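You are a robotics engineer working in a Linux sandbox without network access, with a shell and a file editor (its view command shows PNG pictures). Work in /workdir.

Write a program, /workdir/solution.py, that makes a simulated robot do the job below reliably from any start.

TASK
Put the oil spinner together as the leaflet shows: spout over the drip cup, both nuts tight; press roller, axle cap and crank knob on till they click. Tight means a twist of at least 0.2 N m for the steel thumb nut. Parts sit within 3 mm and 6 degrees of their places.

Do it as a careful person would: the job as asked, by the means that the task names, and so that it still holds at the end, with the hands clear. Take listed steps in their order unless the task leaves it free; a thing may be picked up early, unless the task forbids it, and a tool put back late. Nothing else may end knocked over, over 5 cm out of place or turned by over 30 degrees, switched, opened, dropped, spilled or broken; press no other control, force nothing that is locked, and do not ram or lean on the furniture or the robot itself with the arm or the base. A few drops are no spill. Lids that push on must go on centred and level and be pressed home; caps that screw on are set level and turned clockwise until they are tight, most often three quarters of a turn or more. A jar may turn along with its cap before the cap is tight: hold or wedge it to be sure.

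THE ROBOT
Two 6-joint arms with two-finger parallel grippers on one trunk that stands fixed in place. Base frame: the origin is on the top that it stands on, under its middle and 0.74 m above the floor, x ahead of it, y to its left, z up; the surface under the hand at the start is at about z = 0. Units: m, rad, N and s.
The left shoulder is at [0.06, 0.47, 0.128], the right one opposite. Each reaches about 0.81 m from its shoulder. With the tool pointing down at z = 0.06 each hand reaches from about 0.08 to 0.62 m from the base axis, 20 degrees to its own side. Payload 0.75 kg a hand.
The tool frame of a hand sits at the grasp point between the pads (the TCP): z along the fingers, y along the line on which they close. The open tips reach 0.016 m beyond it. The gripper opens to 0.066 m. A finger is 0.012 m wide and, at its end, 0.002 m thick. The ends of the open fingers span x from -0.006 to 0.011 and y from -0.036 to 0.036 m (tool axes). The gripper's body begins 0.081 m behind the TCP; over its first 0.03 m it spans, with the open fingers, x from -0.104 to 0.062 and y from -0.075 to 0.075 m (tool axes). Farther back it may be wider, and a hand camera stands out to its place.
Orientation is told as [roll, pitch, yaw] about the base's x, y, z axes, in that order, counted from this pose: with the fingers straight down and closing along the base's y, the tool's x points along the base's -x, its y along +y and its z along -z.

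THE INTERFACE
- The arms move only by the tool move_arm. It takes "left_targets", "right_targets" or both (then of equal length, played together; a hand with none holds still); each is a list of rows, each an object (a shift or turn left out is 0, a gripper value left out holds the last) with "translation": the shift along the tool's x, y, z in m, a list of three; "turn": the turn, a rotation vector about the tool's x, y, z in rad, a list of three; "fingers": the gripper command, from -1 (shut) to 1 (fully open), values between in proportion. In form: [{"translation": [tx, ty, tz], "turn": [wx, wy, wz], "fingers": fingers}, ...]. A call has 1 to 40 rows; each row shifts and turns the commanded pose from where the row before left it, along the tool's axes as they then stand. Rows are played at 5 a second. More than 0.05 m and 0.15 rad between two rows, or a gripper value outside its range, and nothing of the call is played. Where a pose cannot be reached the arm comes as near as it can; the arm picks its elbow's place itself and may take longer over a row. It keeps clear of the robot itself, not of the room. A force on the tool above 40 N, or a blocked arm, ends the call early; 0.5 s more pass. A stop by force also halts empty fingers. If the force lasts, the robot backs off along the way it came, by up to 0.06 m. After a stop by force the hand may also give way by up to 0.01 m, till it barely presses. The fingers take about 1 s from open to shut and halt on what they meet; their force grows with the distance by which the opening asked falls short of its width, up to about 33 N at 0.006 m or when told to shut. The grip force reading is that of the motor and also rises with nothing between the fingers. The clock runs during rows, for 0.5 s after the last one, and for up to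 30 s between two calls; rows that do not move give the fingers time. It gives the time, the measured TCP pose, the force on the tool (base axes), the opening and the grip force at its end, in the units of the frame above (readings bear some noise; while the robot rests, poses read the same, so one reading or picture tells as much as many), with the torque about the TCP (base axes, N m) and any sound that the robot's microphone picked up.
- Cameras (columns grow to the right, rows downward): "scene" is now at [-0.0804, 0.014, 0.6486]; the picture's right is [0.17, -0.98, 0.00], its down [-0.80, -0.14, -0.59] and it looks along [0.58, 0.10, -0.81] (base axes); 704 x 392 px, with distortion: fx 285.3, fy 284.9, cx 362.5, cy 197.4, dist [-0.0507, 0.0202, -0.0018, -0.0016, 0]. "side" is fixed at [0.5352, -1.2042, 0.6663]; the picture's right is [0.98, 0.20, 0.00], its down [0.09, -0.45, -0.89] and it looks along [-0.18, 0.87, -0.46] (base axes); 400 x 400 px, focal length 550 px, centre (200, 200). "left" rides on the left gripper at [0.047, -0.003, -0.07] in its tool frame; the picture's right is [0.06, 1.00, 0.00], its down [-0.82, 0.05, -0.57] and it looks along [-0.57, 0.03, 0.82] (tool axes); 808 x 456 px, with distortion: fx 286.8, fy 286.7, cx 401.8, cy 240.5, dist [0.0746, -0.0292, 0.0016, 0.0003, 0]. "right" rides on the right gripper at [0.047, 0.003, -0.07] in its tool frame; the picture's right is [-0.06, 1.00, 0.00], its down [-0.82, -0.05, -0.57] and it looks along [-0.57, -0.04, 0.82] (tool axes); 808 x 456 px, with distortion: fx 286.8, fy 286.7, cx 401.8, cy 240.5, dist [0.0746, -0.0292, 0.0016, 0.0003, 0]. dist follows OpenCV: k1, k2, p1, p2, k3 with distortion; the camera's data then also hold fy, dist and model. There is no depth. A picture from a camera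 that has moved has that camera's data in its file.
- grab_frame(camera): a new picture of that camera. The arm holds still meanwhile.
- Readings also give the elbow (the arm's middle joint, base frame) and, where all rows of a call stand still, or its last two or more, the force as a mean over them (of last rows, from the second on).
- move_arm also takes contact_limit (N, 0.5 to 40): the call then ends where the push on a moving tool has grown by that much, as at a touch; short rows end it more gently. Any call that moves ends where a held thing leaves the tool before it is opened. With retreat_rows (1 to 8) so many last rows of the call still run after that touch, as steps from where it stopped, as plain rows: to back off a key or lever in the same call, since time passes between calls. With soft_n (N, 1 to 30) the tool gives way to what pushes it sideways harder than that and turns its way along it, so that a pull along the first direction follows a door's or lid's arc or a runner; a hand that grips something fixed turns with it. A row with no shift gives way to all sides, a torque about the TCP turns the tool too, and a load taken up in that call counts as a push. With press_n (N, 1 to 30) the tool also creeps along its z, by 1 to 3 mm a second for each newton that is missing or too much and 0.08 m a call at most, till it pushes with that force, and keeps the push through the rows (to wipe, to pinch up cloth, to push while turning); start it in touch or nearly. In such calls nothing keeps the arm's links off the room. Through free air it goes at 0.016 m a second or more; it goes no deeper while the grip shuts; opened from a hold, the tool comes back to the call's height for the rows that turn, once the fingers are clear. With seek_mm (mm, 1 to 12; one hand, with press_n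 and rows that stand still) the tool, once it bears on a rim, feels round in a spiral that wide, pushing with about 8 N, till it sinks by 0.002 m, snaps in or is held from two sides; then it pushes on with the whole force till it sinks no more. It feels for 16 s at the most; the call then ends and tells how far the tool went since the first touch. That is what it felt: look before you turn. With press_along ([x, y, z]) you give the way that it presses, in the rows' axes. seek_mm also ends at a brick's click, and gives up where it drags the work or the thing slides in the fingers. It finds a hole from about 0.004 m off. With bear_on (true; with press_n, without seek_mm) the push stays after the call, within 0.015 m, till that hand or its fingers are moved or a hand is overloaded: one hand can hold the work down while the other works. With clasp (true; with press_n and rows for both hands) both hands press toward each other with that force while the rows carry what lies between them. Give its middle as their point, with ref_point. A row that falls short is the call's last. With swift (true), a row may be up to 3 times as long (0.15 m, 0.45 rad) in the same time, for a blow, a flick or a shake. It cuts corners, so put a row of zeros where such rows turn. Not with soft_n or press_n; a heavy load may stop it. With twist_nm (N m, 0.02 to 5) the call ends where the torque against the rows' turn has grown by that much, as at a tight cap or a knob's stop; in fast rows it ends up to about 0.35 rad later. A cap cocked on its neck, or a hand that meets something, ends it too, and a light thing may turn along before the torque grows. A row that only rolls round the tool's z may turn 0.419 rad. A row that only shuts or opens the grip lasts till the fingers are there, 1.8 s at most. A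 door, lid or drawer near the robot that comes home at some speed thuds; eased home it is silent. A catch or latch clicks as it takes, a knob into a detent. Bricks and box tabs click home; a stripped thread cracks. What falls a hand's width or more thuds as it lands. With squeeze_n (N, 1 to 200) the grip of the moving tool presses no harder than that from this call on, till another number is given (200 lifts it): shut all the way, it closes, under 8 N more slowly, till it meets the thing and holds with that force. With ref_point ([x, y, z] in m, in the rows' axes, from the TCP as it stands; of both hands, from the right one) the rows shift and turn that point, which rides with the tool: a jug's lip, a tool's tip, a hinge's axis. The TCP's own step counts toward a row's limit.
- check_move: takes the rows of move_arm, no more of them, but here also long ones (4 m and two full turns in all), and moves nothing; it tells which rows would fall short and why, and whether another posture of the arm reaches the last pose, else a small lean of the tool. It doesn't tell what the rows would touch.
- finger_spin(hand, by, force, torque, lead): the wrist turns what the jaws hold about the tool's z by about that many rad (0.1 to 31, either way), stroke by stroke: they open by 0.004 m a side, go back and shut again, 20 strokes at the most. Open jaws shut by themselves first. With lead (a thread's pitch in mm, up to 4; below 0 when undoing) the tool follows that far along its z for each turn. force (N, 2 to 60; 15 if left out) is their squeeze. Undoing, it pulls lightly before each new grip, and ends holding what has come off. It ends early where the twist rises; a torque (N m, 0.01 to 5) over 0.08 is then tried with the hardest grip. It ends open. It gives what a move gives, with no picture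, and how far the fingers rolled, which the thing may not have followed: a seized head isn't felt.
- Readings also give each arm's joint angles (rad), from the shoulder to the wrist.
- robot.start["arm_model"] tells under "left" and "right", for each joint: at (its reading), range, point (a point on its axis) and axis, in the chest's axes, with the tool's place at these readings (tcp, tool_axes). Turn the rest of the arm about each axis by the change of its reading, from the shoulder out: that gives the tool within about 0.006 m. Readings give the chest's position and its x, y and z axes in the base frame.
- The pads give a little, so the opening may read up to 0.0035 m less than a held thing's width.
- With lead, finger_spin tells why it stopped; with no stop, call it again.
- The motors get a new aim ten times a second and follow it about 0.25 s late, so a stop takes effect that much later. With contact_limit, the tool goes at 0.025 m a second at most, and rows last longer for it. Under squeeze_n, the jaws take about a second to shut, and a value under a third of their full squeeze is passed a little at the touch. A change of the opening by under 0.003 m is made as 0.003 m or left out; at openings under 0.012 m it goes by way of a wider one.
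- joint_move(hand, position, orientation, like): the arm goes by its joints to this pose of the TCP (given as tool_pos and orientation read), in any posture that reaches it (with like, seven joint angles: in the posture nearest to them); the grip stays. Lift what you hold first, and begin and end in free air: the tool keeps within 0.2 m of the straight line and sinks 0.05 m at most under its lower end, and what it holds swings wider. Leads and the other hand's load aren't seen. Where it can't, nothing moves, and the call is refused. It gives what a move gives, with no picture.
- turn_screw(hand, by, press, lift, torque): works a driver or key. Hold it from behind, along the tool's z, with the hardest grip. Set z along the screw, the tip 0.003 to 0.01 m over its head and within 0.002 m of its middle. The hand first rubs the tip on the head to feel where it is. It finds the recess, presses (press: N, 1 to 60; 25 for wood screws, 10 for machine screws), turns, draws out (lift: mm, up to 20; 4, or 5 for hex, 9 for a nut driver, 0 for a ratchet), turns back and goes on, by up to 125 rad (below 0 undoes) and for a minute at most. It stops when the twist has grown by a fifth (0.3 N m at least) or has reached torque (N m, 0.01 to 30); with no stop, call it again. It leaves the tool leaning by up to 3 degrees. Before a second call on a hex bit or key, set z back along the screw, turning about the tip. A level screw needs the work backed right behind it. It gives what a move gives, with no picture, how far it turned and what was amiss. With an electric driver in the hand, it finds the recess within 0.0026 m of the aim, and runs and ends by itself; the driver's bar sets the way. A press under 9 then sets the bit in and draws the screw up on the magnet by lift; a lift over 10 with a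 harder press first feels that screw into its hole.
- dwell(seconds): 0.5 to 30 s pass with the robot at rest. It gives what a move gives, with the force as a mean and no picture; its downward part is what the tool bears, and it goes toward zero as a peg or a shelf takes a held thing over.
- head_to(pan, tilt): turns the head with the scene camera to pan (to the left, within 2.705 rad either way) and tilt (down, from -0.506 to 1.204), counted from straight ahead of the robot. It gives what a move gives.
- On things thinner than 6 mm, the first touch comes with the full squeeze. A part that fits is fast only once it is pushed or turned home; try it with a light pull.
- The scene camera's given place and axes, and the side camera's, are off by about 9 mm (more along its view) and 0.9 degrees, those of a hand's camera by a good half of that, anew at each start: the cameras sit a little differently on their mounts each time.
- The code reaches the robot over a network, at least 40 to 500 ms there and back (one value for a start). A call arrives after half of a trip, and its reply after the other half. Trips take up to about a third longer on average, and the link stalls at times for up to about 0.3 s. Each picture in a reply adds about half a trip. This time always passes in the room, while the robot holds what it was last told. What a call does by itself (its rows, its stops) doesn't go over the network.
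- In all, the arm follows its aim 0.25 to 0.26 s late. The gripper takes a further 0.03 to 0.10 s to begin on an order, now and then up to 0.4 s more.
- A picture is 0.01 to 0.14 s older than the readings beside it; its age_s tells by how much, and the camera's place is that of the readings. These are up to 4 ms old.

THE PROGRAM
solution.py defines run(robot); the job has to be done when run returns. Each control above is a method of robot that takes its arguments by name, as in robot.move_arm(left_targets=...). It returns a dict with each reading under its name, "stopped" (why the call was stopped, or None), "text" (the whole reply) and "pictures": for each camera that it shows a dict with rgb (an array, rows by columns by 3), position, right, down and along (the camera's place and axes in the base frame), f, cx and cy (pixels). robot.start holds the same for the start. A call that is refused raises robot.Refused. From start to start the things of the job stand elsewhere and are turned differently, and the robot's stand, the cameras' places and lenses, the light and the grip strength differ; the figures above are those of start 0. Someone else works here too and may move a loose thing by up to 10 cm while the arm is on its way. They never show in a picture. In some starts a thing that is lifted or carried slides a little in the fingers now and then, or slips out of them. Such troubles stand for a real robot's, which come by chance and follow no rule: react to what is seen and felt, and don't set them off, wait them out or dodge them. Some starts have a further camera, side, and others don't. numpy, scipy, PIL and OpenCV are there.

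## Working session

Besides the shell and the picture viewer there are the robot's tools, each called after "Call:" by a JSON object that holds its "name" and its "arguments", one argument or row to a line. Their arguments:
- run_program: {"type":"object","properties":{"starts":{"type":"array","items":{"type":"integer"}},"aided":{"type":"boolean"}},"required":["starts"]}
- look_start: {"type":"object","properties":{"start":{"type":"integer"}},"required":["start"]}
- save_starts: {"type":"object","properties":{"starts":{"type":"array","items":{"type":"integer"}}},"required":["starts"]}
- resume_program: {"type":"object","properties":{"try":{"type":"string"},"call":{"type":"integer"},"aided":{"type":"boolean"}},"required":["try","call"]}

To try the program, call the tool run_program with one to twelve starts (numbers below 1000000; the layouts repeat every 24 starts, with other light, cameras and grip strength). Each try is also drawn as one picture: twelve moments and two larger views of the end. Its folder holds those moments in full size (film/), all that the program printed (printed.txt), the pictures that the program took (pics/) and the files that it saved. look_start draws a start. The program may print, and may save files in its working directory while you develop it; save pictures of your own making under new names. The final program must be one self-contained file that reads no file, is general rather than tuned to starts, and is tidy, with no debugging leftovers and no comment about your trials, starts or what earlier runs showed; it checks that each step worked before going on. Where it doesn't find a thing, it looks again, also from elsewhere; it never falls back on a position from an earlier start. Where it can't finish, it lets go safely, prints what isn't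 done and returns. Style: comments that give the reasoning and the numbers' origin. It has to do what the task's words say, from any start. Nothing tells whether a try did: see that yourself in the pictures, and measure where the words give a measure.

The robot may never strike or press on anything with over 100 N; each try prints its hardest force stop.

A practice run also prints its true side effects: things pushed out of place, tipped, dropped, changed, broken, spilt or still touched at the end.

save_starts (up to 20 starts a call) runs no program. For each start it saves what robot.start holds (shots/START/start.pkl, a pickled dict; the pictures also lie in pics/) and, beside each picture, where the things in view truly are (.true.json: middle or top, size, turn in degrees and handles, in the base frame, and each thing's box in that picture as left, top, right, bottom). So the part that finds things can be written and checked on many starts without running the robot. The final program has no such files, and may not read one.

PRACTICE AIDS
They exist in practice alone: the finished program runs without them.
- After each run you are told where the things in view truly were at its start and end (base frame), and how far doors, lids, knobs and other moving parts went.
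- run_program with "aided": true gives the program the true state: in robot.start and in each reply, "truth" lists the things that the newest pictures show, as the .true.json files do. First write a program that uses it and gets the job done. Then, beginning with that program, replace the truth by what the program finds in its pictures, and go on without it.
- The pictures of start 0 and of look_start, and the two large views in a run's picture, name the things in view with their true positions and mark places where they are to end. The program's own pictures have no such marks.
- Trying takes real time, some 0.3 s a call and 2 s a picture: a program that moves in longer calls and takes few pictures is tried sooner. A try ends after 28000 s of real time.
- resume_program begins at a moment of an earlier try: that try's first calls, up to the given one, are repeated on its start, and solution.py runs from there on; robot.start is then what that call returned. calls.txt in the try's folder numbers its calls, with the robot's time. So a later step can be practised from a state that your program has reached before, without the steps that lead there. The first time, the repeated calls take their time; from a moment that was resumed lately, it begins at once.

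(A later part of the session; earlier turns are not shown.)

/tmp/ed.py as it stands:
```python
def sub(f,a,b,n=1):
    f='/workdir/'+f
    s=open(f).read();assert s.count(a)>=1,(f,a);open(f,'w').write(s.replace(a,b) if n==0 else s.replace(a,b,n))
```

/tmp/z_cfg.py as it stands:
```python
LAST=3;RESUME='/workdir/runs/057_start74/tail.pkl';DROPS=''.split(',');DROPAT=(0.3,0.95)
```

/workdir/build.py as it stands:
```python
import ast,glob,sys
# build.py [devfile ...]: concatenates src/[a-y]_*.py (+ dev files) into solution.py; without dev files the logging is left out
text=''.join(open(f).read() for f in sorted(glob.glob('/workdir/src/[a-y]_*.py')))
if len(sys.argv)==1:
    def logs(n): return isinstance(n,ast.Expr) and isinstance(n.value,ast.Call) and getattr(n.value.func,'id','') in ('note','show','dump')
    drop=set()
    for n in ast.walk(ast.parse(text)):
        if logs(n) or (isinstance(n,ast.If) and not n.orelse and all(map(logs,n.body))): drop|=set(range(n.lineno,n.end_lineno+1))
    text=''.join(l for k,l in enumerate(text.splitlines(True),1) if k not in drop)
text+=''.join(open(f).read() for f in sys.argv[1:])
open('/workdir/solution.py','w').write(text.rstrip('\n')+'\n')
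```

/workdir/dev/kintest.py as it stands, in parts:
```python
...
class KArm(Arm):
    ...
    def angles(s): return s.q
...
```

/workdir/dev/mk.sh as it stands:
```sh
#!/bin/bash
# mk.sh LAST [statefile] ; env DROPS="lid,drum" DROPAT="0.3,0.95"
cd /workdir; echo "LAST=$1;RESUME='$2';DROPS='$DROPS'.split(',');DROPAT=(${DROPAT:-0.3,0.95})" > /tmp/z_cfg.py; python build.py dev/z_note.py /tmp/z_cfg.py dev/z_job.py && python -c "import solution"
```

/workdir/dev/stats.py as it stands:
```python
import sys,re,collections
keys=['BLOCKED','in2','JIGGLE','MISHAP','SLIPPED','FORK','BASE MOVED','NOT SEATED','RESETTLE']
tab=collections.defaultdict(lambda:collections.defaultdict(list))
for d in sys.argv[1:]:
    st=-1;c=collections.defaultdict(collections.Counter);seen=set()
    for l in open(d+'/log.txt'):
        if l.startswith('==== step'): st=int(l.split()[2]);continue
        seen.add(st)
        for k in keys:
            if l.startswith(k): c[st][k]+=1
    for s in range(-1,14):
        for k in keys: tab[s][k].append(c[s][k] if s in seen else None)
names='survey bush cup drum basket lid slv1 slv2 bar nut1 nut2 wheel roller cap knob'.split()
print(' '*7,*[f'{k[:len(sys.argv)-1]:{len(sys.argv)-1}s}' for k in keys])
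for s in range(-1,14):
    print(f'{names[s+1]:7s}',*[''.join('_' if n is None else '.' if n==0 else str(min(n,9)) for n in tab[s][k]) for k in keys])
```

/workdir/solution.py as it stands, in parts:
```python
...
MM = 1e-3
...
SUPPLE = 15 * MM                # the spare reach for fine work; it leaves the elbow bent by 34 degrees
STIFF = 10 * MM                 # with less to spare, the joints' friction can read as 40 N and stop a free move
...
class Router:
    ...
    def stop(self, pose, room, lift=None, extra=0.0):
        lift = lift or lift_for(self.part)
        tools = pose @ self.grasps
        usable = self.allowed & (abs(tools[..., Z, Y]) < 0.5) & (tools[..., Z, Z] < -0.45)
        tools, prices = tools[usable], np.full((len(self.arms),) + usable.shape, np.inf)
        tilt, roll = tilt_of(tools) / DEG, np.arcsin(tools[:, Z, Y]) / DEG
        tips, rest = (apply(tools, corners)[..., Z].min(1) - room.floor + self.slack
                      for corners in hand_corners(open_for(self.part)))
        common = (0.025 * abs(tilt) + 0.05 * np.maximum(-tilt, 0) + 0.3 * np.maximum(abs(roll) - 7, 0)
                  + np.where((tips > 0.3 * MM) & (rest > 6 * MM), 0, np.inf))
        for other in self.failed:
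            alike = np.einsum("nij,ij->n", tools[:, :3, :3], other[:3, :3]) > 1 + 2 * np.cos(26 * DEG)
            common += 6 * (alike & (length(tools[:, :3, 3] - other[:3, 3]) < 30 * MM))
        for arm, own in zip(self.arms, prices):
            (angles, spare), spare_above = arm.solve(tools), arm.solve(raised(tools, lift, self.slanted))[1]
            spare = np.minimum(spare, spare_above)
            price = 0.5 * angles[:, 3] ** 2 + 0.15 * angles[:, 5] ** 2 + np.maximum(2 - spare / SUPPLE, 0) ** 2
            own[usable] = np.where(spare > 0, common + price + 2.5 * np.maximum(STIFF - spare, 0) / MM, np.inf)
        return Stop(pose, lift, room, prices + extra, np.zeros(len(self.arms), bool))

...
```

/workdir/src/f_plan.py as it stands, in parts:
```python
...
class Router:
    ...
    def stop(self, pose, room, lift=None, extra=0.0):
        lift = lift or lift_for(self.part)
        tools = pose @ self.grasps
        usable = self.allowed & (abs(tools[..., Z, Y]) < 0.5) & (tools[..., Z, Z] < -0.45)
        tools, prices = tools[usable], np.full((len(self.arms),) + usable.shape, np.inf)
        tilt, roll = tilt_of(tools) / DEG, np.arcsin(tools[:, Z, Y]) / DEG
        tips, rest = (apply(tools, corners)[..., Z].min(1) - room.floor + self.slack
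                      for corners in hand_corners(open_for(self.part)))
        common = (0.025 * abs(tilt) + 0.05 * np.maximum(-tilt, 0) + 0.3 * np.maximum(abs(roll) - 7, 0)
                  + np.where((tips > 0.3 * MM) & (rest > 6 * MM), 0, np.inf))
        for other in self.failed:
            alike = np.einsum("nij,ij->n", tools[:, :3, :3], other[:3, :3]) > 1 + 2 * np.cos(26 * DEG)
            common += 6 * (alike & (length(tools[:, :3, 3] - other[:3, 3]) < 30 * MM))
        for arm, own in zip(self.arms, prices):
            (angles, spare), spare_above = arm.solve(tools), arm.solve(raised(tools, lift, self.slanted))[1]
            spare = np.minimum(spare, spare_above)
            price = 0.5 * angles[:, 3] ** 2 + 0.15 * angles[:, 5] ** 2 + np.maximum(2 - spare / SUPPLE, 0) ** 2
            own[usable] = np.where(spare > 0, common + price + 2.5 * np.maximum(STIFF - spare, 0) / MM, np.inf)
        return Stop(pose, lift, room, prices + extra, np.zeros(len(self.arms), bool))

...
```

```bash
cd /workdir; grep -v "^ *rest\|^      T\|\[v0" runs/061_start74/log.txt | cut -c1-170 | head -60; dev/mk.sh 11 /workdir/runs/057_start79/tail.pkl; sed -n 520,545p runs/057_start79/calls.txt | tr '\n' ';'
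```

```text
/workdir/runs/057_start74/tail.pkl
==== step 2 call 1 time 584.10 cpu 1.15
dumped hunt 15
   TRUE spinner drum [366.  50.  96.] tilt 6 [0.048, 0.145]
sighted drum 0.56 [0.39 0.04 0.09] 6.60 True
measure drum 0.55 [-0.07  1.06 -0.03]
orient drum [0.58] 0.04
chain drum 11.28 [('left', np.int64(424)), ('left', np.int64(448))]
move drum left False 0.98
measure drum 0.53 [0.84 0.66 0.56]
measure drum 0.48 [-0.08  0.31 -0.11]
gripped drum 3.20 23.70
grip drum 0.65 187 [ 0.14 -0.3   2.39 -0.06 -0.89  0.02] free 0.67 [-0.29  0.18  0.38  0.26 -0.13  0.57]
GROWN 3 3 3 2
slip? drum 0.85 2.66 [ 0.61  0.56  0.38 -0.66 -0.25  1.98] 2.80 votes 191 91 9 80
SLIPPED
measure drum 0.78 [5.83 0.53 0.79]
chain drum 0.32 [('left', np.int64(448))]
move drum left True 0.00
measure drum 0.81 [-0.27  0.3   0.67]
measure drum 0.71 [-0.05  0.22 -0.35]
gripped drum 3.20 24.00
grip drum 0.75 216 [ 0.3  -0.91  0.14 -0.72 -0.61 -0.31] free 0.83 [-0.39  0.91 -0.18 -1.08 -0.2   0.72]
GROWN 13 4 6 3
   wide 0.40 0.92 [ 1.36 -0.2  -1.4  -0.67 -0.13  2.83]
slip? drum 0.92 4.44 [ 1.36 -0.2  -1.4  -0.67 -0.13  2.83] 3.20 votes 218 147 30 124
SLIPPED
base 0.65 132 [-0.1  -0.83 -0.16 -0.15] 0.90
   drift 0.53 204 [-0.22  0.73 -0.36]
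   off [-1.2  -0.36  1.41 -1.75 -0.04 63.28]
slip? drum 0.93 0.13 [ 0.   -0.05  0.04  0.    0.04  0.03] 3.20 votes 217 0 0 0
base 0.66 140 [ 0.02 -1.41 -0.37 -0.04] 1.46
   drift 0.58 243 [-0.43  1.28 -0.19]
   off [-0.07  0.08  0.14 -1.06  0.82 30.69]
settled 0.66 4.71
in -7.51 [ 0.07 -0.07  0.01  1.18 -0.58 18.49] [10.9, -16.2, 2.4]
down [-0.42 -0.1  -0.2   1.9  -2.15  0.44] [-1.7, -1.0, 5.2]
base 0.71 165 [-0.05 -1.24 -0.02 -0.16] 1.25
   heights 0.87 0.87 0.06 0.06
seated drum 0.67 0.87 236 [ 0.14 -0.19 -0.   -1.62  0.58  0.06]
orient drum [0.87] 0.17
drum yaw True [ 0.    0.   -0.25  0.06 -1.1  -0.25]
==== step 3 call 52 time 730.60 cpu 42.17
520 1155.8 s move_arm;521 1156.1 s grab_frame;522 1160.6 s move_arm;523 1160.9 s grab_frame;524 1165.4 s move_arm;525 1168.7 s move_arm;526 1168.9 s grab_frame;527 1172.4 s move_arm;528 1172.7 s grab_frame;529 1177.2 s move_arm;530 1179.6 s move_arm;531 1179.9 s grab_frame;532 1182.8 s move_arm;533 1186.6 s move_arm;534 1186.9 s grab_frame;535 1191.4 s move_arm;536 1195.0 s move_arm;537 1195.4 s grab_frame;538 1199.6 s move_arm;539 1202.0 s move_arm;540 1202.3 s grab_frame;541 1205.5 s move_arm;542 1205.8 s grab_frame;543 1210.3 s move_arm;544 1213.5 s move_arm;545 1213.8 s grab_frame;
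```

Call:
{"name": "resume_program", "arguments": {
  "try": "057_start79",
  "call": 531,
  "aided": true
}}

```text
start 79: the program ran to its end; ended at 1541 s after 159 calls; force stops 0; side effects: none; picture: runs/062_start79/film.png
truly, at the start (base frame, m): spinner base middle [0.295, 0.029, 0.084], turned 90.0 degrees; drip cup middle [0.04, -0.122, 0.014], turned 105.0 degrees; bearing bush middle [0.156, -0.045, 0.005], turned 54.0 degrees; spinner drum middle [0.469, 0.354, 0.04], turned -142.0 degrees; spinner basket middle [0.188, 0.314, 0.048], turned -172.0 degrees; spinner lid middle [0.296, 0.485, 0.011], turned -76.0 degrees; spacer sleeve middle [0.524, -0.289, 0.02], turned -128.0 degrees; spacer sleeve middle [0.193, -0.299, 0.02], turned 70.0 degrees; bridge bar middle [0.525, -0.351, 0.021], turned -2.0 degrees; hand wheel middle [0.382, -0.196, 0.013], turned -169.0 degrees; steel thumb nut middle [0.032, -0.198, 0.007], turned -108.0 degrees; steel thumb nut middle [0.495, -0.415, 0.007], turned 17.0 degrees; drive roller middle [0.301, -0.348, 0.009], turned -60.0 degrees; axle cap middle [0.454, -0.009, 0.007], turned 6.0 degrees; crank knob middle [0.427, 0.512, 0.009], turned 131.0 degrees; oil spinner leaflet middle [0.634, -0.01, 0.133], turned -90.0 degrees
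truly, at the end (base frame, m): spinner base middle [0.295, 0.029, 0.084], turned 90.0 degrees; drip cup middle [0.363, 0.029, 0.028], turned 11.0 degrees; bearing bush middle [0.254, 0.03, 0.071], turned 84.0 degrees; spinner drum middle [0.266, 0.03, 0.09], turned 90.0 degrees; spinner basket middle [0.253, 0.03, 0.124], turned 161.0 degrees; spinner lid middle [0.252, 0.029, 0.135], turned -166.0 degrees; spacer sleeve middle [0.254, 0.142, 0.128], turned -38.0 degrees; spacer sleeve middle [0.253, -0.083, 0.128], turned 101.0 degrees; bridge bar middle [0.255, 0.029, 0.168], turned 90.0 degrees; hand wheel middle [0.254, 0.081, 0.17], turned 90.0 degrees; steel thumb nut middle [0.253, -0.083, 0.165], turned -23.0 degrees; steel thumb nut middle [0.254, 0.141, 0.165], turned 110.0 degrees; drive roller middle [0.301, -0.348, 0.009], turned -60.0 degrees; axle cap middle [0.454, -0.009, 0.007], turned 6.0 degrees; crank knob middle [0.427, 0.512, 0.009], turned 131.0 degrees
Trouble: stopped in row 6 (left hand): the held thing left the tool; the commanded pose is now the measured one.
```

```bash
cd /workdir; grep -v "^ *rest\|^      T \|\[v0" runs/062_start79/log.txt | cut -c1-170 | head -70
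```

```text
/workdir/runs/057_start79/tail.pkl
==== step 10 call 1 time 1181.30 cpu 1.12
dumped hunt 14
   TRUE hand wheel [357.  29.  76.] tilt 52 [0.036, 0.116]
sighted hand wheel 0.51 [0.36 0.03 0.08] 50.96 True
measure hand wheel 0.70 [ 0.52 -0.09 -0.13]
orient hand wheel [0.78] 0.64
measure hand wheel 0.77 [-0.35  0.16  0.06]
orient hand wheel [0.78 0.81] 0.43
chain hand wheel 19.14 [('left', np.int64(485)), ('left', np.int64(340))]
move hand wheel left False -13.18
measure hand wheel 0.70 [ 0.41 -0.03 -0.03]
measure hand wheel 0.52 [-0.03 -0.02 -0.06]
gripped hand wheel 18.60 32.70
grip hand wheel 0.64 322 [ 0.09 -0.29 -0.32  0.28 -0.02 -0.67] free 0.63 [ 0.54 -0.14  0.54  0.02  0.03 -0.02]
slip? hand wheel 0.72 3.51 [-0.7  -4.85  0.02  0.06 -0.03 -0.02] 18.60 votes 321 147 18 121
SLIPPED
slip? hand wheel 0.75 0.03 [ 0.    0.03  0.01 -0.01 -0.    0.01] 18.60 votes 319 0 0 0
measure hand wheel 0.75 [ 0.7  -1.29 -0.46]
chain hand wheel 0.45 [('left', np.int64(148))]
move hand wheel left True -0.00
measure hand wheel 0.90 [ 0.17  0.66 -0.27]
measure hand wheel 0.77 [ 0.08 -0.02 -0.03]
gripped hand wheel 19.10 32.90
grip hand wheel 0.82 294 [ 0.   -0.03  0.23 -0.11 -0.02  0.08] free 0.84 [-0.03 -0.04  1.21  0.01 -0.   -0.  ]
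   >> 103 move_arm stopped in row 6 (left hand): the held thing left the tool
MISHAP stopped in row 6 (left hand): the held thing left the tool; the commanded pose is now the measured one 
spot 0.62 0.62
base 0.82 226 [ 0.06 -0.23 -0.23 -0.08] 0.42
dumped hunt 125
   TRUE hand wheel [450. 295.  13.] tilt 0 [0.0, 0.025]
sighted hand wheel 0.83 [0.45 0.3  0.01] 0.00 False
measure hand wheel 0.70 [0.11 0.13 0.15]
orient hand wheel [0.74] 0.12
chain hand wheel 0.53 [('left', np.int64(172))]
move hand wheel left True 0.00
measure hand wheel 0.92 [ 0.1   0.11 -0.14]
measure hand wheel 0.81 [ 0.16 -0.1   0.15]
gripped hand wheel 19.10 33.20
grip hand wheel 0.86 295 [-0.03 -0.06 -0.21 -0.18 -0.    0.11] free 0.87 [ 0.01 -0.04 -0.71  0.01  0.    0.01]
slip? hand wheel 0.88 0.12 [-0.04  0.06 -0.04 -0.03 -0.03  0.03] 19.10 votes 294 0 0 0
base 0.72 25 [ 0.02  0.25 -0.21  0.01] 0.36
   drift 0.35 114 [0.38 0.04 0.31]
   off [-0.08  0.07  0.17  1.26  1.94 48.69]
base fits [0.   0.48 0.17 0.17 0.2  0.16 0.15 0.5  0.15]
spot 0.52 0.50
slip? hand wheel 0.88 0.13 [-0.05  0.07 -0.03 -0.03 -0.04  0.04] 19.10 votes 294 0 0 0
base 0.77 26 [-0.01  0.22  0.22  0.01] 0.33
   drift 0.38 122 [ 0.58 -0.22  0.25]
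   off [ 0.   -0.09  0.13  0.75  0.89 36.44]
settled 0.69 3.91
in -2.41 [-0.59  1.14 -0.01 -0.41 -0.29 28.59] [8.5, -16.2, 8.9]
BLOCKED
slip? hand wheel 0.89 0.13 [-0.03  0.06 -0.07 -0.04 -0.03  0.03] 19.10 votes 294 0 0 0
base 0.92 25 [0.   0.14 0.07 0.01] 0.16
   drift 0.37 121 [0.05 0.12 0.1 ]
   off [-0.21  0.2   0.15  1.06 -0.17 37.2 ]
      settle 4 [ 0.02 -0.07  0.29 -0.04 -0.51 -2.11] [-64.59 -62.8   58.23   2.83  94.47  -3.75] [ 0.01  0.3  -0.44 -0.08  0.13 -0.03] [-5.1, 10.0, -9.1]
      settle 5 [-0.03 -0.03 -0.23 -0.95 -0.13 -1.  ] [-64.53 -62.63  58.19   2.89  94.37  -4.21] [-0.02  0.32 -0.44 -0.08  0.14 -0.  ] [-1.0, 4.3, 1.2]
      settle 6 [-0.27 -0.17  0.01 -0.28 -1.05 -0.73] [-64.55 -62.64  58.27   2.87  94.58  -3.99] [-0.05  0.32 -0.44 -0.08  0.11 -0.  ] [0.1, 1.0, -2.1]
settled 1.09 4.23
in -2.52 [-0.62  1.19  0.   -0.04 -0.8  28.48] [9.6, -17.4, 10.3]
in2 -9.86 [ 0.21  0.23 -0.01 -0.35 -0.94 21.14] [-5.9, 13.5, -7.9]
down [ 0.02  0.11  0.1  -0.91 -0.65 -0.8 ] [-3.4, 9.8, -1.3]
base 0.88 58 [-0.09 -0.07 -0.01  0.03] 0.20
   heights 0.79 0.79 -0.86 -0.86
seated hand wheel 0.78 0.79 335 [-0.19  0.08  0.   -0.55 -0.86 -0.86]
==== step 11 call 156 time 1534.60 cpu 51.71
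```

```bash
cd /workdir; dev/mk.sh 14; (cd /tmp && timeout 400 python /workdir/dev/kintest.py 0 12 > /tmp/k0.txt 2>&1 & cd /tmp && timeout 400 python /workdir/dev/kintest.py 12 24 > /tmp/k1.txt 2>&1; wait); cat /tmp/k0.txt /tmp/k1.txt | cut -c1-220
```

```text
0 12s [0.37 0.03] -88  nut:r22 || bush:r15 cup:r0 drum:l15 (GROWN (7, 4, 3, 3)) bask:l15 lid:l15 slee:l8 slee:r8 bar:r30 nut:l0 nut:r0 whee:r22 roll:r30 cap:r22 knob:l-35
1 14s [0.29 0.  ] -90  || bush:r0 cup:r0 drum:l0 (GROWN (15, 1, 6, 1)) bask:l15 lid:l15 slee:r37 slee:r0 bar:r8 nut:l15 nut:l0 nut:r0 whee:r-10 roll:l30 cap:r0 knob:l-35
2 29s [0.38 0.05] -90  || bush:r-20 cup:r8 drum:l0 bask:l15 lid:l15 slee:r0 slee:l0 slee:r22 bar:r30 nut:l0 nut:r0 whee:r22 roll:r30 cap:r22 knob:l40 knob:r-35
3 14s [ 0.38 -0.05] -90  || bush:r0 cup:r0 drum:l0 drum:l22 (GROWN (2, 1, 2, 1)) bask:r15 lid:l30 slee:r37 slee:r0 bar:r22 nut:l0 nut:r0 whee:r8 roll:r30 cap:r0 knob:l-35
4 15s [0.28 0.05] -90  knob:l-0 || bush:r15 cup:r0 drum:l0 (GROWN (16, 5, 5, 3)) bask:l0 lid:l0 slee:l37 slee:r0 bar:r15 nut:r0 nut:l0 nut:r0 whee:r15 roll:r22 cap:r8 knob:l-35
5 19s [0.26 0.07] -20  || bush:r15 cup:r0 drum:l0 bask:l0 lid:l0 slee:r30 slee:r30 bar:r0 bar:l30 nut:r-10 nut:l0 nut:r37 whee:r30 roll:l15 cap:r30 knob:l-35
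6 21s [0.38 0.03] -88  slee:l30 || bush:r15 cup:l0 drum:l0 bask:l22 lid:l22 slee:l0 slee:r8 bar:r30 nut:r0 nut:l0 nut:r0 whee:r30 roll:r30 cap:r22 knob:l25 knob:r-35
7 20s [0.25 0.03] 90  || bush:r15 cup:r22 drum:l0 bask:l0 lid:l0 slee:r0 slee:r45 bar:r8 nut:r0 nut:r15 nut:l0 whee:r30 roll:r15 cap:l22 knob:l-35
8 17s [0.38 0.03] -89  roll:r15 (GROWN (3, 8, 3, 2)) || bush:r15 cup:r0 drum:l0 bask:l15 lid:l15 slee:l8 slee:r8 bar:r30 nut:r0 nut:l0 nut:r0 whee:r22 roll:l15 cap:r22 knob:l-35
9 25s [0.44 0.07] -82  || bush:l8 cup:l0 drum:l15 bask:l22 lid:l22 slee:l55 slee:r30 bar:r0 bar:l15 nut:r0 nut:l0 nut:r45 whee:r0 whee:l30 roll:r0 roll:l22 cap:l37 knob:l-0 knob:r-35
10 12s [0.38 0.02] 2  || bush:r-20 cup:r0 drum:l0 bask:l22 lid:l22 slee:r15 slee:r45 bar:r0 bar:l22 nut:r0 nut:l0 nut:r0 nut:l37 whee:r37 roll:r30 cap:l30 knob:l-35
11 11s [0.32 0.05] -90  knob:l-0 || bush:r-20 cup:r0 drum:l0 bask:l8 lid:l8 slee:l30 slee:r0 bar:r22 nut:r0 nut:l0 nut:r0 whee:r15 roll:r30 cap:r15 knob:l-35
12 14s [ 0.37 -0.02] -90  knob:l10 (GROWN (3, 25, 3, 5)) || bush:r8 cup:r0 drum:l0 (GROWN (21, 2, 5, 2)) bask:l30 lid:l22 slee:r37 slee:r0 bar:r15 nut:l0 nut:r0 whee:r8 roll:r22 cap:r8 knob:l-35
13 11s [0.42 0.06] -84  || bush:l8 cup:r15 drum:l0 bask:l22 lid:l15 slee:l30 slee:r22 bar:r45 nut:r-10 nut:l0 nut:r45 whee:r37 roll:r-10 roll:l15 cap:r30 knob:l-35
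14 14s [0.29 0.09] -1  || bush:r-20 cup:r0 drum:l0 bask:l0 lid:l0 slee:r30 slee:r45 bar:r0 bar:l37 nut:r0 nut:l0 nut:r0 nut:l0 whee:r37 roll:r37 cap:r-40 knob:l-35
15 19s [0.3 0. ] -123  || bush:r8 cup:r8 drum:l0 bask:l15 lid:l15 slee:r37 slee:r0 bar:r8 nut:r15 nut:l0 nut:r0 whee:r0 roll:r15 cap:r0 knob:l-0 knob:l-35
16 13s [0.32 0.05] -90  || bush:l0 cup:r0 drum:l0 bask:l8 lid:l8 slee:l45 slee:r0 bar:r22 nut:l0 nut:r0 (GROWN (2, 1, 2, 1)) whee:r45 roll:r30 cap:r15 knob:l-35
17 27s [0.35 0.06] -82  nut:l22 || bush:r-20 cup:r0 drum:l0 bask:l8 lid:l8 slee:l22 slee:r22 bar:r30 nut:l0 nut:r0 whee:r22 roll:r30 cap:r22 knob:l25 knob:r-35
18 18s [0.32 0.05] -90  roll:l22 || bush:r15 cup:r0 drum:l0 bask:l8 lid:l8 slee:l30 slee:r0 bar:r22 nut:r22 nut:l0 nut:r0 whee:r22 roll:l15 cap:r30 (awk inf 5.1 34 5) knob:l34 knob:r-35
19 14s [0.43 0.06] -85  || bush:r-30 cup:r22 drum:l0 bask:l22 lid:l15 slee:l45 slee:r30 bar:r45 nut:r0 nut:l0 nut:r45 whee:r37 roll:r0 roll:l22 cap:r30 knob:l-35
20 25s [ 0.37 -0.04] -86  || bush:r8 cup:r0 drum:l22 (GROWN (12, 5, 5, 3)) bask:l30 lid:l30 slee:r37 slee:r0 bar:r-10 nut:r0 nut:l0 nut:r0 whee:r8 roll:r15 cap:r8 knob:l-0 knob:r-35
21 17s [0.29 0.1 ] 9  || bush:r-20 cup:r0 drum:l0 bask:l0 lid:l0 slee:l22 slee:r55 bar:r8 bar:l15 nut:r0 nut:l0 nut:r0 nut:l0 whee:l37 roll:l22 cap:r-40 knob:l10 knob:l-35
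22 13s [ 0.34 -0.03] -179  || bush:r0 cup:l0 drum:l0 bask:l30 lid:l22 slee:r30 slee:r0 bar:r8 nut:r45 nut:r0 whee:r8 roll:r15 cap:r30 knob:l-35
23 13s [ 0.34 -0.05] -179  || bush:r0 cup:r22 drum:l30 bask:l30 lid:l30 slee:r30 slee:r0 bar:r0 nut:r45 nut:r0 whee:r0 roll:r30 cap:r-10 knob:l-35
```

```bash
cd /workdir; cp solution.py /tmp/keep.py; sed -i 's/ + 2.5 \* np.maximum(STIFF - spare, 0) \/ MM//' solution.py; (cd /tmp && timeout 400 python /workdir/dev/kintest.py 0 12 > /tmp/k2.txt 2>&1 & cd /tmp && timeout 400 python /workdir/dev/kintest.py 12 24 > /tmp/k3.txt 2>&1; wait); cp /tmp/keep.py solution.py; f(){ cat $@ | sed 's/ (GROWN ([0-9, ]*))//g; s/ [0-9]*s \[[^]]*\]//'; }; diff <(f /tmp/k2.txt /tmp/k3.txt) <(f /tmp/k0.txt /tmp/k1.txt)
```

```text
4c4
< 3 -90  || bush:r0 cup:r0 drum:l37 bask:r15 lid:l30 slee:r37 slee:r0 bar:r22 nut:l0 nut:r0 whee:r8 roll:r30 cap:r0 knob:l-35
---
> 3 -90  || bush:r0 cup:r0 drum:l0 drum:l22 bask:r15 lid:l30 slee:r37 slee:r0 bar:r22 nut:l0 nut:r0 whee:r8 roll:r30 cap:r0 knob:l-35
10c10
< 9 -82  || bush:l8 cup:l0 drum:l15 bask:l22 lid:l22 slee:l45 slee:r30 bar:r0 bar:l15 nut:r0 nut:l0 nut:r45 whee:r37 roll:r0 roll:l22 cap:l30 knob:l-0 knob:r-35
---
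> 9 -82  || bush:l8 cup:l0 drum:l15 bask:l22 lid:l22 slee:l55 slee:r30 bar:r0 bar:l15 nut:r0 nut:l0 nut:r45 whee:r0 whee:l30 roll:r0 roll:l22 cap:l37 knob:l-0 knob:r-35
14,15c14,15
< 13 -84  || bush:l8 cup:r15 drum:l0 bask:l22 lid:l15 slee:l30 slee:r22 bar:r45 nut:r-10 nut:l0 nut:r45 whee:r37 roll:r-40 cap:r30 knob:l-35
< 14 -1  || bush:r-20 cup:r0 drum:l0 bask:l0 lid:l0 slee:r30 slee:r45 bar:r0 bar:l37 nut:r0 nut:l0 nut:r0 nut:l0 whee:r37 roll:r37 cap:r30 knob:l-35
---
> 13 -84  || bush:l8 cup:r15 drum:l0 bask:l22 lid:l15 slee:l30 slee:r22 bar:r45 nut:r-10 nut:l0 nut:r45 whee:r37 roll:r-10 roll:l15 cap:r30 knob:l-35
> 14 -1  || bush:r-20 cup:r0 drum:l0 bask:l0 lid:l0 slee:r30 slee:r45 bar:r0 bar:l37 nut:r0 nut:l0 nut:r0 nut:l0 whee:r37 roll:r37 cap:r-40 knob:l-35
22c22
< 21 9  || bush:r-20 cup:r0 drum:l0 bask:l0 lid:l0 slee:l22 slee:r45 bar:r8 bar:l15 nut:r0 nut:l0 nut:r0 nut:l0 whee:l37 roll:l22 cap:r-40 knob:l10 knob:l-35
---
> 21 9  || bush:r-20 cup:r0 drum:l0 bask:l0 lid:l0 slee:l22 slee:r55 bar:r8 bar:l15 nut:r0 nut:l0 nut:r0 nut:l0 whee:l37 roll:l22 cap:r-40 knob:l10 knob:l-35
```

```bash
cd /workdir; cat > /tmp/e1.py <<'EOF'
import sys; sys.path.insert(0,'/tmp')
from ed import sub
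sub('src/f_plan.py','''            price = 0.5 * angles[:, 3] ** 2 + 0.15 * angles[:, 5] ** 2 + np.maximum(2 - spare / SUPPLE, 0) ** 2
            own[usable] = np.where(spare > 0, common + price + 2.5 * np.maximum(STIFF - spare, 0) / MM, np.inf)
''','''            price = (0.5 * angles[:, 3] ** 2 + 0.15 * angles[:, 5] ** 2
                     + np.maximum(2 - spare / SUPPLE, 0) ** 2 + 12 * np.maximum(1 - spare / STIFF, 0) ** 3)
            own[usable] = np.where(spare > 0, common + price, np.inf)
''')
EOF
python /tmp/e1.py; dev/mk.sh 14; cd /tmp; (for s in 3 9 13; do python /workdir/dev/kintest.py $s $((s+1)); done > k4.txt & for s in 14 21; do python /workdir/dev/kintest.py $s $((s+1)); done > k5.txt; wait); cat k4.txt k5.txt; cd /workdir; python build.py; python dev/lint.py; cp solution.py /tmp/solution_063.py; rm -rf /tmp/src_063; cp -r src /tmp/src_063; wc solution.py
```

```text
3 15s [ 0.38 -0.05] -90  || bush:r0 cup:r0 drum:l37 (GROWN (16, 4, 3, 4)) bask:r15 lid:l30 slee:r37 slee:r0 bar:r22 nut:l0 nut:r0 whee:r8 roll:r30 cap:r0 knob:l-35
9 19s [0.44 0.07] -82  || bush:l8 cup:l0 drum:l15 bask:l22 lid:l22 slee:l55 slee:r30 bar:r0 bar:l15 nut:r0 nut:l0 nut:r45 whee:r37 roll:r0 roll:l22 cap:l30 knob:l-0 knob:r-35
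13 8s [0.42 0.06] -84  || bush:l8 cup:r15 drum:l0 bask:l22 lid:l15 slee:l30 slee:r22 bar:r45 nut:r-10 nut:l0 nut:r45 whee:r37 roll:r-40 cap:r30 knob:l-35
14 15s [0.29 0.09] -1  || bush:r-20 cup:r0 drum:l0 bask:l0 lid:l0 slee:r30 slee:r45 bar:r0 bar:l37 nut:r0 nut:l0 nut:r0 nut:l0 whee:r37 roll:r37 cap:r30 knob:l-35
21 16s [0.29 0.1 ] 9  || bush:r-20 cup:r0 drum:l0 bask:l0 lid:l0 slee:l22 slee:r45 bar:r8 bar:l15 nut:r0 nut:l0 nut:r0 nut:l0 whee:l37 roll:l22 cap:r-40 knob:l10 knob:l-35
undefined set()
unused eye in outline 220
unused eye in outline 245
unused eye in hides 248
2582 lines; longest 125 ; over 120: 15 ; over 130: 0
  2581  17387 138426 solution.py
```

Call:
{"name": "run_program", "arguments": {
  "starts": [81,82,83,84,85,86,87,88,89,91,92,93]
}}

```text
start 81: the program ran to its end; ended at 1815 s after 730 calls; force stops 0; side effects: none; picture: runs/063_start81/film.png
truly, at the start (base frame, m): spinner base middle [0.403, 0.069, 0.084], turned -82.0 degrees; drip cup middle [0.111, -0.074, 0.014], turned -22.0 degrees; bearing bush middle [0.246, -0.04, 0.005], turned 30.0 degrees; spinner drum middle [0.572, 0.306, 0.04], turned 89.0 degrees; spinner basket middle [0.177, 0.208, 0.048], turned -46.0 degrees; spinner lid middle [0.31, 0.477, 0.011], turned -80.0 degrees; spacer sleeve middle [0.424, -0.157, 0.02], turned -120.0 degrees; spacer sleeve middle [0.239, -0.114, 0.02], turned 152.0 degrees; bridge bar middle [0.204, -0.333, 0.021], turned 177.0 degrees; hand wheel middle [0.409, -0.232, 0.013], turned 79.0 degrees; steel thumb nut middle [0.307, -0.274, 0.007], turned -70.0 degrees; steel thumb nut middle [0.519, -0.277, 0.007], turned 82.0 degrees; drive roller middle [0.372, -0.349, 0.009], turned 93.0 degrees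; axle cap middle [0.169, -0.2, 0.007], turned 10.0 degrees; crank knob middle [0.48, 0.436, 0.009], turned -170.0 degrees; oil spinner leaflet middle [0.634, -0.01, 0.133], turned -90.0 degrees
truly, at the end (base frame, m): spinner base middle [0.402, 0.066, 0.084], turned -84.0 degrees; drip cup middle [0.335, 0.059, 0.028], turned 45.0 degrees; bearing bush middle [0.443, 0.07, 0.071], turned 51.0 degrees; spinner drum middle [0.431, 0.068, 0.09], turned -85.0 degrees; spinner basket middle [0.443, 0.071, 0.124], turned -39.0 degrees; spinner lid middle [0.444, 0.07, 0.135], turned -120.0 degrees; spacer sleeve middle [0.431, 0.181, 0.128], turned 156.0 degrees; spacer sleeve middle [0.455, -0.042, 0.128], turned 128.0 degrees; bridge bar middle [0.443, 0.07, 0.168], turned -84.0 degrees; hand wheel middle [0.448, 0.019, 0.17], turned -86.0 degrees; steel thumb nut middle [0.455, -0.041, 0.165], turned 83.0 degrees; steel thumb nut middle [0.431, 0.181, 0.165], turned -29.0 degrees; drive roller middle [0.443, 0.071, 0.168], turned 129.0 degrees; axle cap middle [0.448, 0.019, 0.187], turned -29.0 degrees; crank knob middle [0.45, -0.01, 0.187], turned -129.0 degrees
Trouble: the thumb nut is no longer where it was.
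The oil spinner is put together.

start 82: the simulator could not run this start; take another

start 83: the program ran to its end; ended at 1332 s after 608 calls; force stops 0; side effects: none; picture: runs/063_start83/film.png
truly, at the start (base frame, m): spinner base middle [0.284, 0.05, 0.084], turned -90.0 degrees; drip cup middle [0.427, -0.29, 0.014], turned -155.0 degrees; bearing bush middle [0.306, -0.109, 0.005], turned -16.0 degrees; spinner drum middle [0.385, 0.303, 0.04], turned -172.0 degrees; spinner basket middle [0.055, 0.171, 0.048], turned 25.0 degrees; spinner lid middle [0.434, 0.502, 0.011], turned -17.0 degrees; spacer sleeve middle [0.08, -0.017, 0.02], turned -105.0 degrees; spacer sleeve middle [0.392, -0.359, 0.02], turned -120.0 degrees; bridge bar middle [0.442, -0.09, 0.021], turned -95.0 degrees; hand wheel middle [0.313, -0.186, 0.013], turned -93.0 degrees; steel thumb nut middle [0.231, -0.215, 0.007], turned -17.0 degrees; steel thumb nut middle [0.069, -0.141, 0.007], turned 30.0 degrees; drive roller middle [0.142, -0.265, 0.009], turned -43.0 degrees; axle cap middle [0.368, -0.424, 0.007], turned 164.0 degrees; crank knob middle [0.438, 0.148, 0.009], turned 138.0 degrees; oil spinner leaflet middle [0.584, -0.01, 0.133], turned -90.0 degrees
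truly, at the end (base frame, m): spinner base middle [0.284, 0.05, 0.084], turned -90.0 degrees; drip cup middle [0.217, 0.051, 0.028], turned 175.0 degrees; bearing bush middle [0.326, 0.05, 0.071], turned -74.0 degrees; spinner drum middle [0.312, 0.051, 0.09], turned -88.0 degrees; spinner basket middle [0.325, 0.051, 0.124], turned 59.0 degrees; spinner lid middle [0.325, 0.051, 0.135], turned -61.0 degrees; spacer sleeve middle [0.325, 0.163, 0.128], turned 30.0 degrees; spacer sleeve middle [0.325, -0.062, 0.128], turned -105.0 degrees; bridge bar middle [0.326, 0.051, 0.168], turned -90.0 degrees; hand wheel middle [0.326, 0.0, 0.17], turned -87.0 degrees; steel thumb nut middle [0.325, 0.162, 0.165], turned 179.0 degrees; steel thumb nut middle [0.326, -0.062, 0.165], turned 148.0 degrees; drive roller middle [0.325, 0.051, 0.168], turned -83.0 degrees; axle cap middle [0.326, 0.0, 0.187], turned -151.0 degrees; crank knob middle [0.327, -0.029, 0.187], turned -74.0 degrees
Trouble: the crank knob has turned in the fingers.
The oil spinner is put together.

start 84: the simulator could not run this start; take another

start 85: the simulator could not run this start; take another

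start 86: the program ran to its end; ended at 1646 s after 712 calls; force stops 0; side effects: none; picture: runs/063_start86/film.png
truly, at the start (base frame, m): spinner base middle [0.29, 0.045, 0.084], turned -1.0 degrees; drip cup middle [0.137, -0.222, 0.014], turned 128.0 degrees; bearing bush middle [0.089, -0.297, 0.005], turned 61.0 degrees; spinner drum middle [0.522, 0.375, 0.04], turned -175.0 degrees; spinner basket middle [0.064, 0.196, 0.048], turned -149.0 degrees; spinner lid middle [0.23, 0.475, 0.011], turned -38.0 degrees; spacer sleeve middle [0.175, -0.385, 0.02], turned 63.0 degrees; spacer sleeve middle [0.212, -0.338, 0.02], turned 80.0 degrees; bridge bar middle [0.447, -0.302, 0.021], turned -92.0 degrees; hand wheel middle [0.272, -0.257, 0.013], turned -70.0 degrees; steel thumb nut middle [0.217, -0.123, 0.007], turned 117.0 degrees; steel thumb nut middle [0.475, -0.483, 0.007], turned 21.0 degrees; drive roller middle [0.419, -0.1, 0.009], turned 36.0 degrees; axle cap middle [0.247, -0.514, 0.007], turned -50.0 degrees; crank knob middle [0.381, 0.285, 0.009], turned -57.0 degrees; oil spinner leaflet middle [0.584, -0.06, 0.133], turned -90.0 degrees
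truly, at the end (base frame, m): spinner base middle [0.29, 0.047, 0.084], turned 0.0 degrees; drip cup middle [0.289, -0.02, 0.028], turned 147.0 degrees; bearing bush middle [0.29, 0.089, 0.071], turned -104.0 degrees; spinner drum middle [0.29, 0.075, 0.09], turned 1.0 degrees; spinner basket middle [0.29, 0.089, 0.124], turned -118.0 degrees; spinner lid middle [0.29, 0.087, 0.135], turned -44.0 degrees; spacer sleeve middle [0.402, 0.088, 0.128], turned -145.0 degrees; spacer sleeve middle [0.178, 0.088, 0.128], turned 111.0 degrees; bridge bar middle [0.289, 0.089, 0.168], turned 0.0 degrees; hand wheel middle [0.341, 0.089, 0.17], turned 0.0 degrees; steel thumb nut middle [0.178, 0.089, 0.165], turned 118.0 degrees; steel thumb nut middle [0.402, 0.088, 0.165], turned 157.0 degrees; drive roller middle [0.29, 0.089, 0.168], turned 80.0 degrees; axle cap middle [0.341, 0.088, 0.187], turned 28.0 degrees; crank knob middle [0.37, 0.089, 0.187], turned -169.0 degrees
Trouble: the drip cup is no longer where it was.
Trouble: the lid has turned in the fingers.
Trouble: the thumb nut is no longer where it was.
Trouble: stopped in row 4 (right hand): the held thing left the tool; the commanded pose is now the measured one.
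The oil spinner is put together.

start 87: the simulator could not run this start; take another

start 88: the simulator could not run this start; take another

start 89: the program ran to its end; ended at 1582 s after 621 calls; force stops 0; side effects: none; picture: runs/063_start89/film.png
truly, at the start (base frame, m): spinner base middle [0.312, 0.053, 0.084], turned -82.0 degrees; drip cup middle [0.318, -0.383, 0.014], turned -113.0 degrees; bearing bush middle [0.341, -0.297, 0.005], turned -1.0 degrees; spinner drum middle [0.558, 0.359, 0.04], turned 171.0 degrees; spinner basket middle [0.209, 0.313, 0.048], turned -54.0 degrees; spinner lid middle [0.229, 0.534, 0.011], turned 39.0 degrees; spacer sleeve middle [0.169, -0.138, 0.02], turned 122.0 degrees; spacer sleeve middle [0.206, -0.32, 0.02], turned 143.0 degrees; bridge bar middle [0.475, -0.278, 0.021], turned -91.0 degrees; hand wheel middle [0.254, -0.163, 0.013], turned 141.0 degrees; steel thumb nut middle [0.487, 0.014, 0.007], turned -37.0 degrees; steel thumb nut middle [0.048, -0.116, 0.007], turned 62.0 degrees; drive roller middle [0.413, -0.196, 0.009], turned -22.0 degrees; axle cap middle [0.061, -0.319, 0.007], turned -127.0 degrees; crank knob middle [0.328, 0.276, 0.009], turned -142.0 degrees; oil spinner leaflet middle [0.631, -0.038, 0.133], turned -90.0 degrees
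truly, at the end (base frame, m): spinner base middle [0.312, 0.053, 0.084], turned -82.0 degrees; drip cup middle [0.245, 0.043, 0.028], turned -121.0 degrees; bearing bush middle [0.353, 0.058, 0.071], turned -174.0 degrees; spinner drum middle [0.34, 0.057, 0.09], turned -83.0 degrees; spinner basket middle [0.352, 0.058, 0.124], turned -94.0 degrees; spinner lid middle [0.353, 0.058, 0.135], turned -16.0 degrees; spacer sleeve middle [0.337, 0.169, 0.128], turned 173.0 degrees; spacer sleeve middle [0.367, -0.053, 0.128], turned 137.0 degrees; bridge bar middle [0.353, 0.059, 0.168], turned -83.0 degrees; hand wheel middle [0.359, 0.007, 0.17], turned -80.0 degrees; steel thumb nut middle [0.338, 0.169, 0.165], turned 49.0 degrees; steel thumb nut middle [0.368, -0.053, 0.165], turned 172.0 degrees; drive roller middle [0.352, 0.058, 0.168], turned 14.0 degrees; axle cap middle [0.36, 0.008, 0.187], turned 47.0 degrees; crank knob middle [0.364, -0.021, 0.187], turned -129.0 degrees
Trouble: stopped in row 5 (left hand): the held thing left the tool; the commanded pose is now the measured one.
Trouble: the lid has turned in the fingers.
The oil spinner is put together.

start 91: the simulator could not run this start; take another

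start 92: the program ran to its end; ended at 1277 s after 592 calls; force stops 0; side effects: none; picture: runs/063_start92/film.png
truly, at the start (base frame, m): spinner base middle [0.332, -0.038, 0.084], turned -86.0 degrees; drip cup middle [0.085, -0.13, 0.014], turned -2.0 degrees; bearing bush middle [0.302, -0.426, 0.005], turned -175.0 degrees; spinner drum middle [0.532, 0.214, 0.04], turned -66.0 degrees; spinner basket middle [0.189, 0.198, 0.048], turned -37.0 degrees; spinner lid middle [0.268, 0.407, 0.011], turned -133.0 degrees; spacer sleeve middle [0.285, -0.212, 0.02], turned 132.0 degrees; spacer sleeve middle [0.378, -0.273, 0.02], turned 96.0 degrees; bridge bar middle [0.387, -0.521, 0.021], turned -9.0 degrees; hand wheel middle [0.474, -0.244, 0.013], turned 13.0 degrees; steel thumb nut middle [0.417, -0.427, 0.007], turned -147.0 degrees; steel thumb nut middle [0.484, -0.402, 0.007], turned 106.0 degrees; drive roller middle [0.23, -0.253, 0.009], turned 94.0 degrees; axle cap middle [0.363, -0.342, 0.007], turned 25.0 degrees; crank knob middle [0.371, 0.191, 0.009], turned -91.0 degrees; oil spinner leaflet middle [0.634, -0.11, 0.133], turned -90.0 degrees
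truly, at the end (base frame, m): spinner base middle [0.331, -0.038, 0.084], turned -87.0 degrees; drip cup middle [0.264, -0.042, 0.028], turned -88.0 degrees; bearing bush middle [0.373, -0.035, 0.071], turned -126.0 degrees; spinner drum middle [0.359, -0.037, 0.09], turned -87.0 degrees; spinner basket middle [0.372, -0.036, 0.124], turned -33.0 degrees; spinner lid middle [0.373, -0.036, 0.135], turned -100.0 degrees; spacer sleeve middle [0.366, 0.076, 0.128], turned 62.0 degrees; spacer sleeve middle [0.379, -0.148, 0.128], turned 100.0 degrees; bridge bar middle [0.373, -0.035, 0.168], turned -87.0 degrees; hand wheel middle [0.376, -0.087, 0.17], turned -85.0 degrees; steel thumb nut middle [0.379, -0.148, 0.165], turned 16.0 degrees; steel thumb nut middle [0.365, 0.076, 0.165], turned -14.0 degrees; drive roller middle [0.372, -0.036, 0.168], turned 144.0 degrees; axle cap middle [0.376, -0.086, 0.187], turned 59.0 degrees; crank knob middle [0.378, -0.116, 0.187], turned -41.0 degrees
The oil spinner is put together.

start 93: the simulator could not run this start; take another
```

```bash
cd /workdir; ls -d runs/063_*; for d in runs/063_*; do echo $d $(ls $d | tr '\n' ' ') $(wc -l < $d/calls.txt 2>/dev/null) $(stat -c %y $d | cut -c12-19); done; df -h /workdir /tmp; free -m; du -sh runs; python dev/stats.py runs/063_start* 2>&1 | tail -12
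```

```text
runs/063_start81
runs/063_start82
runs/063_start83
runs/063_start84
runs/063_start85
runs/063_start86
runs/063_start87
runs/063_start88
runs/063_start89
runs/063_start91
runs/063_start92
runs/063_start93
runs/063_start81 calls.txt film film.png pics printed.txt solution.py 730 18:02:16
runs/063_start82 pics printed.txt solution.py 17:16:02
runs/063_start83 calls.txt film film.png pics printed.txt solution.py 608 17:54:06
runs/063_start84 pics printed.txt solution.py 17:16:28
runs/063_start85 pics printed.txt solution.py 17:16:00
runs/063_start86 calls.txt film film.png pics printed.txt solution.py 712 17:59:02
runs/063_start87 pics printed.txt solution.py 17:15:59
runs/063_start88 pics printed.txt solution.py 17:15:59
runs/063_start89 calls.txt film film.png pics printed.txt solution.py 621 17:56:39
runs/063_start91 pics printed.txt solution.py 17:16:22
runs/063_start92 calls.txt film film.png pics printed.txt solution.py 592 17:52:57
runs/063_start93 pics printed.txt solution.py 17:16:21
Filesystem      Size  Used Avail Use% Mounted on
/dev/vda        252G   17G   66G  20% /
/dev/vda        252G   17G   66G  20% /
               total        used        free      shared  buff/cache   available
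Mem:            3984         376        3567          13         294        3608
Swap:              0           0           0
12G	runs
Traceback (most recent call last):
  File "/workdir/dev/stats.py", line 6, in <module>
    for l in open(d+'/log.txt'):
             ~~~~^^^^^^^^^^^^^^
FileNotFoundError: [Errno 2] No such file or directory: 'runs/063_start81/log.txt'bash: runs/063_start82/calls.txt: No such file or directory
bash: runs/063_start84/calls.txt: No such file or directory
bash: runs/063_start85/calls.txt: No such file or directory
bash: runs/063_start87/calls.txt: No such file or directory
bash: runs/063_start88/calls.txt: No such file or directory
bash: runs/063_start91/calls.txt: No such file or directory
bash: runs/063_start93/calls.txt: No such file or directory
```

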